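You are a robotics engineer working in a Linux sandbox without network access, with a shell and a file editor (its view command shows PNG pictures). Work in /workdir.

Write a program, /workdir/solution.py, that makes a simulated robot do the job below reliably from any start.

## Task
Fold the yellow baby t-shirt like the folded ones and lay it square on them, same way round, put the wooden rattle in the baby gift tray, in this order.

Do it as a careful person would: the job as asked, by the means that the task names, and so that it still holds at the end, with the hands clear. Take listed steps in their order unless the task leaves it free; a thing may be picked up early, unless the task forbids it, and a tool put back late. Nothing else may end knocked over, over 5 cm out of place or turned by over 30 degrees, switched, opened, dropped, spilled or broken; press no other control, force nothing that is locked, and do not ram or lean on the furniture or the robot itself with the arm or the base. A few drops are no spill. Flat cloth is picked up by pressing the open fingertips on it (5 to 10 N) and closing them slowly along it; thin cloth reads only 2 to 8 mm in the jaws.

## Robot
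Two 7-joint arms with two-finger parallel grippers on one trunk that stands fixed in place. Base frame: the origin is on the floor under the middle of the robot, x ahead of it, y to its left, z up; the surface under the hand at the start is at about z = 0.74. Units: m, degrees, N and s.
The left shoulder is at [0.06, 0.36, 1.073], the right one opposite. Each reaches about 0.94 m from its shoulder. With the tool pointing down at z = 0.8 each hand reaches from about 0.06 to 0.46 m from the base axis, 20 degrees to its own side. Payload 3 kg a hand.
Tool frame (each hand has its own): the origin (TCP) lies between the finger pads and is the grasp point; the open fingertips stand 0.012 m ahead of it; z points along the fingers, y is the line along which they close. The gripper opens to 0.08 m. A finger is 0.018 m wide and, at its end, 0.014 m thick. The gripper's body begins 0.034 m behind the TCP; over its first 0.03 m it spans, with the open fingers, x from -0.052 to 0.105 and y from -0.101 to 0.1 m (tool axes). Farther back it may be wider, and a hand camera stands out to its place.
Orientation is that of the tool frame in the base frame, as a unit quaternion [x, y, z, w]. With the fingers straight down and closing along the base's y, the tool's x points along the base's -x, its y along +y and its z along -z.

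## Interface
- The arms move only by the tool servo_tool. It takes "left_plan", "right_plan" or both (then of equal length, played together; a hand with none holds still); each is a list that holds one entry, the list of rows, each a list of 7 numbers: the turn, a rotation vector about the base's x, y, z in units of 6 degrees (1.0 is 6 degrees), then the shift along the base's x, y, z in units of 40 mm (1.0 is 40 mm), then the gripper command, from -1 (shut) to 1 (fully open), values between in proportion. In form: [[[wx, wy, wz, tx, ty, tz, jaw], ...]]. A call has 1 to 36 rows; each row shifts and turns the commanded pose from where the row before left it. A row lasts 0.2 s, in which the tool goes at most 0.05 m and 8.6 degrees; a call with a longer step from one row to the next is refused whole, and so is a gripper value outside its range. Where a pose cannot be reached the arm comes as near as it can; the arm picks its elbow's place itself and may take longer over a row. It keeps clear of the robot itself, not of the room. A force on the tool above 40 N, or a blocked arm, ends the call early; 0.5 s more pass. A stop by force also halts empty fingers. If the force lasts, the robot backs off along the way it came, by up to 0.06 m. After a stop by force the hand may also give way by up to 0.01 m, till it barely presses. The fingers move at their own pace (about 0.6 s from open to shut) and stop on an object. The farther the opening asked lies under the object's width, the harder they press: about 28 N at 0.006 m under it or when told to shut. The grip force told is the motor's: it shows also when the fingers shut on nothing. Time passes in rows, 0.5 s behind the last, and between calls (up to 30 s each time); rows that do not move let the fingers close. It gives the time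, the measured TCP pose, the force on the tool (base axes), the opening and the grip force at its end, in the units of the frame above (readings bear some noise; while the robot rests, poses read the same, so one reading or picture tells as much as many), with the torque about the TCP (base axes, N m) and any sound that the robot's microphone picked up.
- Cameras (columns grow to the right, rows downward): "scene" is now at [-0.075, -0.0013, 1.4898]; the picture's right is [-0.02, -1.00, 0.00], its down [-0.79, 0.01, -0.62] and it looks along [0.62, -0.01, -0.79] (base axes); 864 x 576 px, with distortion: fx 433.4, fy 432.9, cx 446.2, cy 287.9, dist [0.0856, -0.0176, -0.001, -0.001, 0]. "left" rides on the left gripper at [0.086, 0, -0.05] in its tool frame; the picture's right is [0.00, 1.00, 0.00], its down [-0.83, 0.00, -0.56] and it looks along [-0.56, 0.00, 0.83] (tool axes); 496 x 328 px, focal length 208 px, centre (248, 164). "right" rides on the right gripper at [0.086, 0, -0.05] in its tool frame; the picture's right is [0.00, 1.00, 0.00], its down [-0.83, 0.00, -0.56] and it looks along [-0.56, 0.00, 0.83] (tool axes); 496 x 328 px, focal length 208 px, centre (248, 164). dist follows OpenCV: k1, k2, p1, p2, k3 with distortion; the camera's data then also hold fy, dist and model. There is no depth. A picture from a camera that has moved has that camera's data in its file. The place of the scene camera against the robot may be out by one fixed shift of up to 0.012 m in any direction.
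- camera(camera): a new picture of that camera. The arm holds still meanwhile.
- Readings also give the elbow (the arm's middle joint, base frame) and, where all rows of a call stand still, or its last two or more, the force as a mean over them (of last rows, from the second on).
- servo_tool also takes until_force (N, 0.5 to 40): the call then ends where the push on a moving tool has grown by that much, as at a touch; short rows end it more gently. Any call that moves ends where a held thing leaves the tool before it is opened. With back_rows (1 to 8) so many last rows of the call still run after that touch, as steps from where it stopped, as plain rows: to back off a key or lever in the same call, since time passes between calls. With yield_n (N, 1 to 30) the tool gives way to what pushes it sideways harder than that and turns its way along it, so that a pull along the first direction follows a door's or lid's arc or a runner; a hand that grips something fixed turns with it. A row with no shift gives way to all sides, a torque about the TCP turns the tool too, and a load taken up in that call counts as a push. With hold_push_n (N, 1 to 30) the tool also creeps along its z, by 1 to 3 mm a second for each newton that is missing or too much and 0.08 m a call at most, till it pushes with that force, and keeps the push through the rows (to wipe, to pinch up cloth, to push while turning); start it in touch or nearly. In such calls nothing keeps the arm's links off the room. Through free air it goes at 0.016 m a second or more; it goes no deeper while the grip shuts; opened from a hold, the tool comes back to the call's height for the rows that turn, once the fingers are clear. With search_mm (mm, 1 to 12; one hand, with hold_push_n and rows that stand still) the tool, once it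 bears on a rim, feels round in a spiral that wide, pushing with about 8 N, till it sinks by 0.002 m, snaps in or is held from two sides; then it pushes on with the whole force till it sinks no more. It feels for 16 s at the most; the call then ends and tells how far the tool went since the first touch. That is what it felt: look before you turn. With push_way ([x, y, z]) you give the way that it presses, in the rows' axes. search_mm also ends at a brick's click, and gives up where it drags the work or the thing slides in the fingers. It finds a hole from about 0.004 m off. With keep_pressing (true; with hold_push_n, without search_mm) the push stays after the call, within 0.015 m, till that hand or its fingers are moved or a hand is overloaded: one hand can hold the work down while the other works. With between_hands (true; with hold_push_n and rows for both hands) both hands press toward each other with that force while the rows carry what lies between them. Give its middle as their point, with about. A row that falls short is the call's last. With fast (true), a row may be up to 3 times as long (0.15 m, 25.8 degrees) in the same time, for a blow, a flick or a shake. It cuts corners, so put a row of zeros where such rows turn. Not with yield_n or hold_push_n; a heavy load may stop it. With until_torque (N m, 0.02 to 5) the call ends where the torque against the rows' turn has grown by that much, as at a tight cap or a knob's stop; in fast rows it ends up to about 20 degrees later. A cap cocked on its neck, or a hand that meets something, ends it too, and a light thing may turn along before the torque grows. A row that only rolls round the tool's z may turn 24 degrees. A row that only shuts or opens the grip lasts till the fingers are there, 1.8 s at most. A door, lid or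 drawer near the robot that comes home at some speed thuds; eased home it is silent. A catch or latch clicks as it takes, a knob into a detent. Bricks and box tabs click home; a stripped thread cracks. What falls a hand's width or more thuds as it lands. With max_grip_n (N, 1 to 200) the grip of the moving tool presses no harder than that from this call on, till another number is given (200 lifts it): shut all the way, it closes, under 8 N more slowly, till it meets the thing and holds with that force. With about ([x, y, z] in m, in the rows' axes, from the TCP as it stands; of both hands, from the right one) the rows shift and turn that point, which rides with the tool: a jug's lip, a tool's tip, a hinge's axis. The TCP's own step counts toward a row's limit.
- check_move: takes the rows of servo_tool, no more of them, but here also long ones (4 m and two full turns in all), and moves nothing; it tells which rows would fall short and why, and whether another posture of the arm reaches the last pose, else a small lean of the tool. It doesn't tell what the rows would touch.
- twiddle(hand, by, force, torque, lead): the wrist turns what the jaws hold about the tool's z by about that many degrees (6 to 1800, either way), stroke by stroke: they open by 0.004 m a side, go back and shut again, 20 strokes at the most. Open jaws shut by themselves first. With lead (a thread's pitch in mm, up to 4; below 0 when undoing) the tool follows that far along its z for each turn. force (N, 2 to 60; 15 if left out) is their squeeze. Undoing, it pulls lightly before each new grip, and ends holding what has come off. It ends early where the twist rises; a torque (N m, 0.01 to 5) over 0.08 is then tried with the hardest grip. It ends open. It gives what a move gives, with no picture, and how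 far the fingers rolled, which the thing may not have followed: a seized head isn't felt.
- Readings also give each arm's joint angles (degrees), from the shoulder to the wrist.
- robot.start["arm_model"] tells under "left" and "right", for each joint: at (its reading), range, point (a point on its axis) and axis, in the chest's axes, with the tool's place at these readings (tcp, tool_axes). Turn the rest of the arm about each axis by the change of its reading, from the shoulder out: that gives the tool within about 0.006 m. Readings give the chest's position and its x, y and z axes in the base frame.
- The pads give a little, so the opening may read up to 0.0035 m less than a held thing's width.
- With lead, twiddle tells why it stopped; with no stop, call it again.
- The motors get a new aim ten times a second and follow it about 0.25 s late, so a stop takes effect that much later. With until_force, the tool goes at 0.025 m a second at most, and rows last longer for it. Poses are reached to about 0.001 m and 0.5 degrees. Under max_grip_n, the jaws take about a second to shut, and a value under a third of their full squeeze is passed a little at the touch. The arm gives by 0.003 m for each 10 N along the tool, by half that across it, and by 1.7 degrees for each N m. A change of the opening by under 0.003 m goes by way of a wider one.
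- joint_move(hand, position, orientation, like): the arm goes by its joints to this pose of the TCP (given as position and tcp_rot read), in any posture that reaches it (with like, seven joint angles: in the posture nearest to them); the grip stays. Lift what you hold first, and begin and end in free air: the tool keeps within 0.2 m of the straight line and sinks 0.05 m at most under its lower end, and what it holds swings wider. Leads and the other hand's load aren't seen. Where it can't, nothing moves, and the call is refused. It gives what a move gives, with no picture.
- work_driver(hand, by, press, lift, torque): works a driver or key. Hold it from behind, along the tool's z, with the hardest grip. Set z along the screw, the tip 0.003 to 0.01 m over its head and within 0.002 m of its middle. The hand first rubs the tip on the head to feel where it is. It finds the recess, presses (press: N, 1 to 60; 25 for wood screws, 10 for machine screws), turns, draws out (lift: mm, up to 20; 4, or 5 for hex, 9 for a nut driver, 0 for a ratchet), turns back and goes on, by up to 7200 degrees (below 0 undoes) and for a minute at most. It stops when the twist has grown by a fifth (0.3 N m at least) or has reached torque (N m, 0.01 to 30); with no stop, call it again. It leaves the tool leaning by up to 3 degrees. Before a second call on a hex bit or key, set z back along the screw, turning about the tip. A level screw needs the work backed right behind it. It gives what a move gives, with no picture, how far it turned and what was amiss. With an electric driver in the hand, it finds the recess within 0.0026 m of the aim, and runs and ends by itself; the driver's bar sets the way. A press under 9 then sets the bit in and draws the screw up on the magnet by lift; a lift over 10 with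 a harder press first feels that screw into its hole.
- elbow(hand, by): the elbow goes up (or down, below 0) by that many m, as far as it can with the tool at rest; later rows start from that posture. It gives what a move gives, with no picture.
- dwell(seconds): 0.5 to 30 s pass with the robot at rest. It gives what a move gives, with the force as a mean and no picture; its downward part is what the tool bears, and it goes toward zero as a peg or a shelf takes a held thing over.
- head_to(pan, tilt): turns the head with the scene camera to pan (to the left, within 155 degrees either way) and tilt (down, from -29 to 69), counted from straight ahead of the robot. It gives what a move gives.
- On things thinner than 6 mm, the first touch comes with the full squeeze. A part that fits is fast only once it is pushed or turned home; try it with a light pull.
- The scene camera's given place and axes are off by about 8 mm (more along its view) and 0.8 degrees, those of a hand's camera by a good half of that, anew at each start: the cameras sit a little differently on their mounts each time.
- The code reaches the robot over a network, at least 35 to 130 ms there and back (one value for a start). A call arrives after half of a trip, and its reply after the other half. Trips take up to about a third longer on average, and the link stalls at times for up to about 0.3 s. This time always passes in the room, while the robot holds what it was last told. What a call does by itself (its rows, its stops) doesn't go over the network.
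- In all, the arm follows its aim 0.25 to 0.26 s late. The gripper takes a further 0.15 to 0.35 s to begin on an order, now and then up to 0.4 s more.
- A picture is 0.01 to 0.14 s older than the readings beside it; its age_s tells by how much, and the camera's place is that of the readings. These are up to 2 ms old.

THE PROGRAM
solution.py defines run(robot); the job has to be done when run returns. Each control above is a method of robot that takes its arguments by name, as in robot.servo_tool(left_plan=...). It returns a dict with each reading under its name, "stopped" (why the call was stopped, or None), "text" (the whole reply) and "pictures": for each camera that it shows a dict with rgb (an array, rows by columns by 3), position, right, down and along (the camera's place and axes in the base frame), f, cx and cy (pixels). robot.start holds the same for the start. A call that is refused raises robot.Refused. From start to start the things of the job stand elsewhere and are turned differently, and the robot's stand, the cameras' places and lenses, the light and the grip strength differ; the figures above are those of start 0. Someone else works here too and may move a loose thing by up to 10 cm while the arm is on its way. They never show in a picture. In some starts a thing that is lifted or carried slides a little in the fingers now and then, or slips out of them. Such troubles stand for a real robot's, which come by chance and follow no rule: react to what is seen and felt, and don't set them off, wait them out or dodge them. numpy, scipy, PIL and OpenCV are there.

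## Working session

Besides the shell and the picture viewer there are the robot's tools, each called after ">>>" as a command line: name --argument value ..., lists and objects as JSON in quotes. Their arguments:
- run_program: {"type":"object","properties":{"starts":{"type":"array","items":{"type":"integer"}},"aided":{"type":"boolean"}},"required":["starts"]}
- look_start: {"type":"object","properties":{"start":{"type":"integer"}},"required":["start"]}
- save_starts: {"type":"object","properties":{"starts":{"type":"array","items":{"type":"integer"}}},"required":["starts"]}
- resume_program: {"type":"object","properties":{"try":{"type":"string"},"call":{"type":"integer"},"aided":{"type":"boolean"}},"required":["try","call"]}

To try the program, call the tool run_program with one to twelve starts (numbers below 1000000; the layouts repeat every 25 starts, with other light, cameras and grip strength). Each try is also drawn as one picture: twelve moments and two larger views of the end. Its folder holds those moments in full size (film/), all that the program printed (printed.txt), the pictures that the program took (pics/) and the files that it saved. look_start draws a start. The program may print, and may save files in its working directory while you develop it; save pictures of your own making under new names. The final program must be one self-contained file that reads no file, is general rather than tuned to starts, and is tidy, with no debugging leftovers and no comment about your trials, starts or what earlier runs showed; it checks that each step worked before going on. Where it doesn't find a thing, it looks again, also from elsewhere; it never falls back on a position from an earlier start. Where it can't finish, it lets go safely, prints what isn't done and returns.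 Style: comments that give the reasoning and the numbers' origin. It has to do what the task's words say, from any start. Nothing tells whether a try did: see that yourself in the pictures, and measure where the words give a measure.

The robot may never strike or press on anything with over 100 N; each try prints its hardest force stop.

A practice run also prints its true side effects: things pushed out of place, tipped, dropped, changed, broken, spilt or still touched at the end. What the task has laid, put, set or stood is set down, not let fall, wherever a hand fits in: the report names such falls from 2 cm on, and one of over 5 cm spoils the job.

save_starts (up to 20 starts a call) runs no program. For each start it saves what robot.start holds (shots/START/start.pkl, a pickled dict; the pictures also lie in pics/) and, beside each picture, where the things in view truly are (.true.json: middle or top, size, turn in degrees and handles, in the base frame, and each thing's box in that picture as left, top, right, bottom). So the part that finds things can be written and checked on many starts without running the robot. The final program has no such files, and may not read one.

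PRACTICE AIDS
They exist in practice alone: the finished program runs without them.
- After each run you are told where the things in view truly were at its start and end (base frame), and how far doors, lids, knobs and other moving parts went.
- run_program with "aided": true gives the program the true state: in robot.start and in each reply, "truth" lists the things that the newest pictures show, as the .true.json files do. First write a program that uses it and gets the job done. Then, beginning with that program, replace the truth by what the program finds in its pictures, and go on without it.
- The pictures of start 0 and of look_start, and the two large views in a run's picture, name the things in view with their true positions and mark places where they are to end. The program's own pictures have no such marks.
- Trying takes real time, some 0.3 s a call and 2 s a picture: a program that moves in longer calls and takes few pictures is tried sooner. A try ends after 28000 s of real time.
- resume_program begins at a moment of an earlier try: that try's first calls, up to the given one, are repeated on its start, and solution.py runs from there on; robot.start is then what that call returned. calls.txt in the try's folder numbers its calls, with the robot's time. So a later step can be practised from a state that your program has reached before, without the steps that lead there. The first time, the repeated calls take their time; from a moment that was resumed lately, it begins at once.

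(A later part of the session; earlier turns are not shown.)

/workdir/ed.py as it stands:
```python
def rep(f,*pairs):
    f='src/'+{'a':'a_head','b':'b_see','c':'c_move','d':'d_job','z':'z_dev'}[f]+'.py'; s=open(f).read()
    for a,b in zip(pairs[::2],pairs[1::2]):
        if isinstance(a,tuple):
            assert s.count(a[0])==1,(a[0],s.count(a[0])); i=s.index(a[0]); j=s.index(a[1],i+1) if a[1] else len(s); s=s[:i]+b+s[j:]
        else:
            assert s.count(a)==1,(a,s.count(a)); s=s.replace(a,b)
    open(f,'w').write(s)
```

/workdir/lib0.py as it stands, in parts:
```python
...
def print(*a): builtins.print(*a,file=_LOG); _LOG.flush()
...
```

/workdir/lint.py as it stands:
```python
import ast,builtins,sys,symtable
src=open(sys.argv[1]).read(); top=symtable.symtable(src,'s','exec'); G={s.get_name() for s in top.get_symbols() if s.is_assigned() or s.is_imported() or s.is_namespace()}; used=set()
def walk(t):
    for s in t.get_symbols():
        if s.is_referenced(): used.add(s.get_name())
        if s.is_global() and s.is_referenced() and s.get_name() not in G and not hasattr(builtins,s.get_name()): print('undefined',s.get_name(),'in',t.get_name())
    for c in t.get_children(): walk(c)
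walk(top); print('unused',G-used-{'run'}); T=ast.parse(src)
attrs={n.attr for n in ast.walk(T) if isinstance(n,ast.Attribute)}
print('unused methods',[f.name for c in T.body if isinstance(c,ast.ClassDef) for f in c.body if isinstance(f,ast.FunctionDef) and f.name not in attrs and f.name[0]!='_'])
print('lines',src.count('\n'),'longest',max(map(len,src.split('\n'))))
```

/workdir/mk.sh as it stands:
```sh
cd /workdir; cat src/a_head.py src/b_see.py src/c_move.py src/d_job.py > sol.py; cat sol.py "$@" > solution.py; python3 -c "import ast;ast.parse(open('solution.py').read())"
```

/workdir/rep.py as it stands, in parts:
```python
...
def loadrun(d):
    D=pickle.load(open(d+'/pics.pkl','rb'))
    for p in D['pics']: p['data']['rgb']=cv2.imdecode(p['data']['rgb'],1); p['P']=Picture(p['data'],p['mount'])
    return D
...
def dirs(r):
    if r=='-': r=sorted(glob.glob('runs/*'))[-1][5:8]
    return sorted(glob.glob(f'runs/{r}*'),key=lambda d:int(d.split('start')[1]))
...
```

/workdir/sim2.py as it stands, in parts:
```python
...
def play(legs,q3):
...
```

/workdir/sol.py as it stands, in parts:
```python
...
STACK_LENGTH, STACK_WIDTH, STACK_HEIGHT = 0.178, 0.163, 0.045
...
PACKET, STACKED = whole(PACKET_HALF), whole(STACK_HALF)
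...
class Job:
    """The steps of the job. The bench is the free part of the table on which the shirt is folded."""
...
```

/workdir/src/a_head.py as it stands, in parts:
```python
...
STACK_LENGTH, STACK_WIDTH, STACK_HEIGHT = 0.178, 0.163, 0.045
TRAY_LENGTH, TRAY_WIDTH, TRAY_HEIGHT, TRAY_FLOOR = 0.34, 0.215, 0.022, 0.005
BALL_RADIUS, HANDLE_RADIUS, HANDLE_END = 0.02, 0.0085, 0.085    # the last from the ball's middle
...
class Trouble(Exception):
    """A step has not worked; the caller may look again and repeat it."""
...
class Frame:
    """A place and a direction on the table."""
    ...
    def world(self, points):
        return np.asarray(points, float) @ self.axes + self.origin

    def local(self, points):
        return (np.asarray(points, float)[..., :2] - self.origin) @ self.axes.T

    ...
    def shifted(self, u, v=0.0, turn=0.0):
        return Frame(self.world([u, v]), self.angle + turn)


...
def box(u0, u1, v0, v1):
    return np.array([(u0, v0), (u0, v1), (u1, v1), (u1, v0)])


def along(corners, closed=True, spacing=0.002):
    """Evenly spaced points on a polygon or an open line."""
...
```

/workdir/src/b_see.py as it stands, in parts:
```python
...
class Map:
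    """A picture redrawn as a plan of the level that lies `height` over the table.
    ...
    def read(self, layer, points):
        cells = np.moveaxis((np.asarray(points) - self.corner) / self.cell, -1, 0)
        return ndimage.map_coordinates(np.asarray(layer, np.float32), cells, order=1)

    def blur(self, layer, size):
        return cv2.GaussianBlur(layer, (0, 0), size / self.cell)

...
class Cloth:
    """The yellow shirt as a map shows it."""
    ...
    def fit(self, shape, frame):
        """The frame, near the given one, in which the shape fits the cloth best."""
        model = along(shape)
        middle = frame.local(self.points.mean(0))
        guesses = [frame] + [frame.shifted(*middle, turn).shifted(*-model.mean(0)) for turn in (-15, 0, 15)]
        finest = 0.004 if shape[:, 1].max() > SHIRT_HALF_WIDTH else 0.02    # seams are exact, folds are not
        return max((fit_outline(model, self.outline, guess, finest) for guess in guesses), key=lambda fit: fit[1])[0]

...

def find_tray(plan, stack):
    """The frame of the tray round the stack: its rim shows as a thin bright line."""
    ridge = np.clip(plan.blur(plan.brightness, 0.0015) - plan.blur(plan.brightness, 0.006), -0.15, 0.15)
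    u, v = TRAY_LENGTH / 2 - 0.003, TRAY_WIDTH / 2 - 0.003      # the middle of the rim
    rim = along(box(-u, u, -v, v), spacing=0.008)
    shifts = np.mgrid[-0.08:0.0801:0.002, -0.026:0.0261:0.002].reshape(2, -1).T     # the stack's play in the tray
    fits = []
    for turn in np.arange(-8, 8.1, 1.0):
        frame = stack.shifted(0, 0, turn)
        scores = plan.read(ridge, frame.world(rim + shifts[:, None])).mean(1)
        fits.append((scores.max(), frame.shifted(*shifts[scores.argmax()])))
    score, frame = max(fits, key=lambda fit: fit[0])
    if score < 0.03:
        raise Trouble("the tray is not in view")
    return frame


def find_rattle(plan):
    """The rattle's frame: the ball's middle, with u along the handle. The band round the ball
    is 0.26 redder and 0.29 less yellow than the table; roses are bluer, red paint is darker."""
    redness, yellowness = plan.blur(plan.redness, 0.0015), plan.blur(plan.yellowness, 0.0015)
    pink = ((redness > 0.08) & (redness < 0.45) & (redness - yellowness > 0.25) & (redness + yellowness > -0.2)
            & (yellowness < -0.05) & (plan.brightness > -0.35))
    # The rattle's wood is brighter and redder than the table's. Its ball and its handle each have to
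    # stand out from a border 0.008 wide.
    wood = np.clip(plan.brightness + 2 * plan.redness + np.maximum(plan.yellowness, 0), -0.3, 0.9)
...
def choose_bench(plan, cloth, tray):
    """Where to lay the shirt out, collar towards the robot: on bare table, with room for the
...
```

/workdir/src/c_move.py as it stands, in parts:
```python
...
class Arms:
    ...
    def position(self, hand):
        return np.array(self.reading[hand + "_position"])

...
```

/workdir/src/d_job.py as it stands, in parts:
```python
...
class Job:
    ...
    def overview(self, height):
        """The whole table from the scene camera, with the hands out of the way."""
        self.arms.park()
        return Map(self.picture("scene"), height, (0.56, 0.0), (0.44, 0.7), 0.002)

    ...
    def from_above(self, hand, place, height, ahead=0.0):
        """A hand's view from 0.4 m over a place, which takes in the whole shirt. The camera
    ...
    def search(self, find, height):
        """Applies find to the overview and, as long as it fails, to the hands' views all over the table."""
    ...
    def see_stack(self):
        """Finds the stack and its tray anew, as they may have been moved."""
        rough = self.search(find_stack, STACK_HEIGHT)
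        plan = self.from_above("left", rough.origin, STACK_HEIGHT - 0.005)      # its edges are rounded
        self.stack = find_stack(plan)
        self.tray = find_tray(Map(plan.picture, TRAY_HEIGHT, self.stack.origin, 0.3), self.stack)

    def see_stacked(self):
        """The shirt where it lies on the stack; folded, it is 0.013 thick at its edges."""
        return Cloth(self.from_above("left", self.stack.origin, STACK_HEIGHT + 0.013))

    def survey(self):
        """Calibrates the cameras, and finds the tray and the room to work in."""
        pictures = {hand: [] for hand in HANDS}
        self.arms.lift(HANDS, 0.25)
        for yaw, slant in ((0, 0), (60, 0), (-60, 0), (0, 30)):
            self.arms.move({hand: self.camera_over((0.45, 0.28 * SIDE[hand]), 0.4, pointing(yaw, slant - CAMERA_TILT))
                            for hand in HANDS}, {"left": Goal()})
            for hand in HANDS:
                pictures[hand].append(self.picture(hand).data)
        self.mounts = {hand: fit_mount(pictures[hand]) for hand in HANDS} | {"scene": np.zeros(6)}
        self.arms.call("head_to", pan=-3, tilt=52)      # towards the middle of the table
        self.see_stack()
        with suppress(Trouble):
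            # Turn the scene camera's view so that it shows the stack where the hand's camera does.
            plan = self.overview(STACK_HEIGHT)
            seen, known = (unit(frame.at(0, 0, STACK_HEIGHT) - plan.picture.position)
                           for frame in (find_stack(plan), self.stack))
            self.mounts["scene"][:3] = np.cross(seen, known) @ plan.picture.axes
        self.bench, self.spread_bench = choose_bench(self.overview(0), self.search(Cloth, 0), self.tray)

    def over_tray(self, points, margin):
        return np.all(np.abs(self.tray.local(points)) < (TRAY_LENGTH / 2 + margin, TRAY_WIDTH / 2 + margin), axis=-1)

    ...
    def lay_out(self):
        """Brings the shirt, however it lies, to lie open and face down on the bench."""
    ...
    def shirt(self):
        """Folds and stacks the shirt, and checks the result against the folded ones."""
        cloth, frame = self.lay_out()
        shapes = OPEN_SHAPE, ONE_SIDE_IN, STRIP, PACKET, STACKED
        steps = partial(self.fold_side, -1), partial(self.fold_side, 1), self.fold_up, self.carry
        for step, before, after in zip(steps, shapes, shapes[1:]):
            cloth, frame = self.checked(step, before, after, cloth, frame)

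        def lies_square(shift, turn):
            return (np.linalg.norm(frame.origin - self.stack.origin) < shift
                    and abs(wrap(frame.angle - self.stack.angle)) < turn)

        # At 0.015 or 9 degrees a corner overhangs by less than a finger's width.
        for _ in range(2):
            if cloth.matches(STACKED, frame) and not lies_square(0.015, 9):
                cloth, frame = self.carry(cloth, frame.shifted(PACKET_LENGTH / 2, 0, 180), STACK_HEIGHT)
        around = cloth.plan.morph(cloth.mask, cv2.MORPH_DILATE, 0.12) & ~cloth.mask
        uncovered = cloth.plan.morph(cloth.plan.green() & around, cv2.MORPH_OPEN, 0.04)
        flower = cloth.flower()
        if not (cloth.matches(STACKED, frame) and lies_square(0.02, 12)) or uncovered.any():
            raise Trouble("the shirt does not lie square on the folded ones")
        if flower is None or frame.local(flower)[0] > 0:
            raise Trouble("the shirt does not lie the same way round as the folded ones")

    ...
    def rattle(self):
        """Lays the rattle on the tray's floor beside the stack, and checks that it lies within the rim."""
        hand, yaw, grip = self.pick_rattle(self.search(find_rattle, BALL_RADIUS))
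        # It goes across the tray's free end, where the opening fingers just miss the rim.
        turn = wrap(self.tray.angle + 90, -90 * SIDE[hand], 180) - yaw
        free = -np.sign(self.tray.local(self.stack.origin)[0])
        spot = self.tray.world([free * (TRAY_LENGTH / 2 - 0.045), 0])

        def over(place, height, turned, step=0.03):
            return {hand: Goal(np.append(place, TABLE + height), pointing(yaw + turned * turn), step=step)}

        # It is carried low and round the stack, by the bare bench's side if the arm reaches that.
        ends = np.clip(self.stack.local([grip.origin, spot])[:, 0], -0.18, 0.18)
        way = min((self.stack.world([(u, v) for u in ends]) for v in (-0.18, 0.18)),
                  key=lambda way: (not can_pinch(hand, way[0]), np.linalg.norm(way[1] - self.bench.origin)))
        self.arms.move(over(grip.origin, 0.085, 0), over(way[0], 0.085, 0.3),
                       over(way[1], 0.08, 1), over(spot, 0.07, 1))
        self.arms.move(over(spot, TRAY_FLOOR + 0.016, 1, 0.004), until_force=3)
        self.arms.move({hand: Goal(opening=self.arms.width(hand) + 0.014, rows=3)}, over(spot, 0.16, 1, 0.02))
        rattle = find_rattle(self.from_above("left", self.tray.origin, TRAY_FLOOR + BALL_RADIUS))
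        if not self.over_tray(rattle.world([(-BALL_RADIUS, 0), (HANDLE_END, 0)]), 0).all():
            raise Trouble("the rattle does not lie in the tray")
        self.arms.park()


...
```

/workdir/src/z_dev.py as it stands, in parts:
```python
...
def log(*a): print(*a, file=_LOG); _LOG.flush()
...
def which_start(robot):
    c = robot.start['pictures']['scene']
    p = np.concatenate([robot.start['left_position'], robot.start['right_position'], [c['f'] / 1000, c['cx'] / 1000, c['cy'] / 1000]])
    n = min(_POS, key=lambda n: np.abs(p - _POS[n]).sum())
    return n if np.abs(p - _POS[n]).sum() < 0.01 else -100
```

```bash
cd /workdir && cat > p.py <<'E'
from ed import rep
rep('b',
('''def find_tray(plan, stack):''','''def find_rattle'''),
'''def find_tray(plan, near, play):
    """The tray's frame, within play (along u and v) of a frame near it. Its rim shows as a thin bright line."""
    ridge = np.clip(plan.blur(plan.brightness, 0.0015) - plan.blur(plan.brightness, 0.006), -0.15, 0.15)
    u, v = TRAY_LENGTH / 2 - 0.003, TRAY_WIDTH / 2 - 0.003      # the middle of the rim
    rim = along(box(-u, u, -v, v), spacing=0.008)
    shifts = np.mgrid[-play[0]:play[0] + 0.001:0.002, -play[1]:play[1] + 0.001:0.002].reshape(2, -1).T
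    fits = []
    for turn in range(-8, 9):
        frame = near.shifted(0, 0, turn)
        scores = plan.read(ridge, frame.world(rim + shifts[:, None])).mean(1)
        fits.append((scores.max(), frame.shifted(*shifts[scores.argmax()])))
    score, frame = max(fits, key=lambda fit: fit[0])
    if score < 0.03:
        raise Trouble("the tray is not in view")
    return frame


''')
rep('d',
'''self.stack.origin, 0.3), self.stack)
''','''self.stack.origin, 0.3), self.stack, (0.08, 0.026))

    def follow_tray(self, picture):
        """Keeps track of the tray, and of the covered stack in it, should someone have moved it."""
        with suppress(Trouble):
            tray = find_tray(Map(picture, TRAY_HEIGHT, self.tray.origin, 0.3), self.tray, (0.1, 0.1))
            if np.linalg.norm(tray.origin - self.tray.origin) > 0.012:      # two views agree to half of that
                self.stack = tray.shifted(*self.tray.local(self.stack.origin), self.stack.angle - self.tray.angle)
                self.tray = tray
''',
'''        return Cloth(self.from_above("left", self.stack.origin, STACK_HEIGHT + 0.013))
''','''        plan = self.from_above("left", self.stack.origin, STACK_HEIGHT + 0.013)
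        self.follow_tray(plan.picture)
        return Cloth(plan)
''',
'''        rattle = find_rattle(self.from_above("left", self.tray.origin, TRAY_FLOOR + BALL_RADIUS))
        if not self.over_tray(rattle.world(''','''        plan = self.from_above("left", self.tray.origin, TRAY_FLOOR + BALL_RADIUS)
        self.follow_tray(plan.picture)
        if not self.over_tray(find_rattle(plan).world(''',
'''        self.bench, self.spread_bench = choose_bench(self.overview(0), self.search(Cloth, 0), self.tray)
''','',
'''"""Calibrates the cameras, and finds the tray and the room to work in."""''','''"""Calibrates the cameras and finds the tray."""''',
'''        cloth, frame = self.lay_out()
''','''        self.bench, self.spread_bench = choose_bench(self.overview(0), self.search(Cloth, 0), self.tray)
        cloth, frame = self.lay_out()
''')
E
python3 p.py && bash mk.sh src/z_dev.py && cat > t24.py <<'E'
from rep import *
import time,sol
from multiprocessing import Pool
def one(d):
    D=loadrun(d); t=Frame(*D['job']['tray']); o=[]
    for p in D['pics']:
        if p['cam']=='left' and p['tag'] in('carry','rattle') and p['P'].position[2]>1.08:
            pl=Map(p['P'],TRAY_HEIGHT,t.origin,0.3); t0=time.time()
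            ridge=np.clip(pl.blur(pl.brightness,0.0015)-pl.blur(pl.brightness,0.006),-0.15,0.15)
            try:
                f=find_tray(pl,t,(0.1,0.1)); sc=pl.read(ridge,f.world(along(box(-.167,.167,-.1045,.1045),spacing=.008))).mean()
                o.append('%s %s %.0f s%.3f'%(p['tag'][0],np.round(t.local(f.origin)*1e3).astype(int),f.angle-t.angle,sc))
            except Trouble: o.append('none')
    return d[5:]+' '+' | '.join(o)+' %.1fs'%(time.time()-t0) if o else ''
if __name__=='__main__':
    with Pool(4) as P:
        for l in P.map(one,[d for r in sys.argv[1:] for d in dirs(r)]): print(l)
E
python3 t24.py 036 040 043 047 048
```

```text
036_start0 r [0 0] 0 s0.145 2.8s
036_start1 r [0 0] 0 s0.141 2.3s

036_start3 r [0 0] 0 s0.145 1.5s
036_start4 r [0 0] 0 s0.146 2.4s
036_start5 r [0 0] 0 s0.137 2.3s

036_start8 r [0 0] 0 s0.145 2.6s

036_start11 r [0 0] 0 s0.122 2.8s
040_start50 c [0 0] 0 s0.146 | r [0 0] 0 s0.144 2.7s
040_start51 c [0 0] -1 s0.144 | r [-2  0] -1 s0.144 2.5s
040_start52 c [0 0] 0 s0.146 | r [0 0] 0 s0.146 2.3s
040_start53 c [0 0] 0 s0.137 | r [0 0] 0 s0.135 2.2s
040_start54 c [0 0] 0 s0.143 | r [0 0] 0 s0.143 2.7s
040_start55 c [ 0 -2] 0 s0.143 | r [0 0] 0 s0.142 2.6s

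040_start57 c [0 0] 0 s0.146 | r [0 0] 0 s0.146 2.6s
040_start61 c [0 0] 0 s0.137 | r [0 0] 0 s0.142 2.9s
040_start62 c [0 0] 0 s0.137 | r [0 0] 0 s0.139 2.3s
040_start63 c [0 0] 0 s0.146 | r [-2  0] 0 s0.146 2.4s
040_start64 c [0 0] 0 s0.138 | r [0 0] 0 s0.141 2.9s
043_start55 c [0 0] 0 s0.137 | r [0 0] 0 s0.140 2.6s
043_start56 c [0 0] 0 s0.139 | r [0 0] 0 s0.141 2.0s
043_start100 c [0 0] 0 s0.140 | r [0 0] 0 s0.143 1.8s
043_start1004 c [0 0] 0 s0.145 | r [0 0] 0 s0.144 2.6s
043_start2005 c [0 0] 0 s0.125 2.9s
043_start4013 c [0 0] 0 s0.140 | r [0 0] 0 s0.138 3.1s
043_start9001 c [0 0] 0 s0.138 | r [0 0] 0 s0.139 3.1s
043_start9002 c [0 0] 0 s0.140 | r [0 0] 0 s0.139 2.4s
043_start9003 c [0 0] 0 s0.145 | r [0 0] 0 s0.142 2.9s
043_start9007 c [0 0] 0 s0.144 | r [0 0] 0 s0.143 2.9s
043_start50029 c [0 0] 0 s0.144 | r [0 0] 0 s0.143 3.1s
043_start700031 c [0 0] 0 s0.141 | r [0 0] 0 s0.137 1.4s
047_start25 c [0 0] 0 s0.143 2.8s

047_start27 c [0 0] 0 s0.134 | r [0 0] 0 s0.132 3.2s
047_start28 c [0 0] 0 s0.130 3.4s
047_start29 c [0 0] 0 s0.144 | r [0 0] 0 s0.143 2.6s
047_start30 c [0 0] 0 s0.134 | r [0 0] 0 s0.137 2.2s
047_start31 c [0 0] 0 s0.143 | r [0 0] 0 s0.145 1.8s
047_start32 c [0 0] 0 s0.145 | r [0 0] 0 s0.144 1.7s
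047_start33 c [0 0] 0 s0.133 | r [0 0] 0 s0.141 2.5s
047_start34 c [0 0] 0 s0.143 | r [0 0] 0 s0.141 2.6s
047_start35 c [0 0] 0 s0.143 3.8s
047_start36 c [0 0] 0 s0.137 | r [-2  0] 0 s0.140 2.4s
048_start25 c [0 0] 0 s0.145 2.3s
048_start27 c [0 0] 0 s0.140 2.6s
048_start301 c [0 0] 0 s0.144 | r [0 0] 0 s0.140 2.3s
048_start303 c [0 0] 0 s0.136 | r [0 0] 0 s0.136 1.8s
048_start304 c [0 0] 0 s0.145 | r [0 0] 0 s0.146 1.7s
048_start305 c [0 0] 0 s0.136 | r [0 0] 0 s0.136 2.2s
048_start306 c [0 0] 0 s0.146 | r [0 0] 0 s0.146 1.2s
048_start308 c [0 0] 0 s0.146 | r [0 0] 0 s0.148 1.6s
048_start309 c [0 2] 0 s0.139 | r [0 2] 0 s0.143 1.1s
048_start310 c [0 0] 0 s0.143 | r [0 0] 0 s0.144 0.9s
048_start312 c [0 0] 0 s0.142 | r [0 0] 0 s0.141 2.1s
048_start314 c [0 0] 0 s0.130 | r [0 0] 0 s0.136 2.1s
```

```bash
cd /workdir && cat > p.py <<'E'
from ed import rep
rep('b','''    if score < 0.03:
''','''    if score < 0.07:        # half of what the whole rim gives
''')
rep('d','''> 0.012:      # two views agree to half of that''','''> 0.008:      # two views agree to about 0.002''',
'''        self.tray = find_tray(Map(plan.picture, TRAY_HEIGHT, self.stack.origin, 0.3), self.stack, (0.08, 0.026))
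''','''        play = (TRAY_LENGTH - STACK_LENGTH) / 2, (TRAY_WIDTH - STACK_WIDTH) / 2
        self.tray = find_tray(Map(plan.picture, TRAY_HEIGHT, self.stack.origin, 0.3), self.stack, play)
''')
rep('z',"if name == 'survey': log('  bench'","if name == 'open_up': log('  bench'")
E
python3 p.py; cat > x.py <<'E'
_run0 = _run
def _run(robot):
    v = which_start(robot); log('VARIANT', v); st = dict(done=False, k=0)
    # stale pictures: (stack tag, which occurrences, shift)
    stale = {26: ('carry/see_stack', (1,), (0, 0.025)), 35: ('carry/see_stack', (1,), (0.02, -0.015)), 37: ('carry/see_stack', (1,), (0, -0.08)),
             29: ('open_up', (1, 2), (0.03, -0.04)), 32: ('turn_over/see_shirt', (1,), (0.0, -0.03)),
             34: ('fold_up/see_shirt', (1,), (0.03, 0.0)), 36: ('fold_up/see_shirt', (1,), (0.0, 0.02))}
    p0 = Job.picture
    def picture(s, camera):
        p = p0(s, camera)
        if v in stale and camera != 'scene' and '/'.join(_STK) == stale[v][0]:
            st['k'] += 1
            if st['k'] in stale[v][1]: p.position = p.position + (*stale[v][2], 0); log('NOTE stale', _N[0])
        if v == 39 and _STK == ['rattle'] and not st['done']:
            st['done'] = True; p.position = p.position + (-0.02, -0.09, 0); log('NOTE stale', _N[0])
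        if v in (38, 30) and _STK == ['rattle'] and not st['done']:
            st['done'] = True; d = (0, -0.1) if v == 38 else (-0.045, 0); s.tray = s.tray.shifted(*d); s.stack = s.stack.shifted(*d); log('NOTE stale', _N[0])
        return p
    Job.picture = picture
    if v in (25, 27):
        ch = Job.checked
        def checked(s, step, before, after, cloth, frame):
            r = ch(s, step, before, after, cloth, frame)
            if not st['done'] and after is STACKED:
                st['done'] = True; raise Trouble('forced')
            return r
        Job.checked = checked
    _ts = Job.see_cloth
    def sc(s, *a, **k):
        if _N[0] > 230: raise RuntimeError('enough')
        return _ts(s, *a, **k)
    Job.see_cloth = sc
    _run0(robot)
E
cp x.py x_stale.py; bash mk.sh src/z_dev.py x.py; python3 lint.py sol.py; python3 mock.py sol_pre sol runs/048_start304
```

```text
unused set()
unused methods []
lines 1210 longest 120
runs/048_start304 146 146 0.0027709940508664765
```

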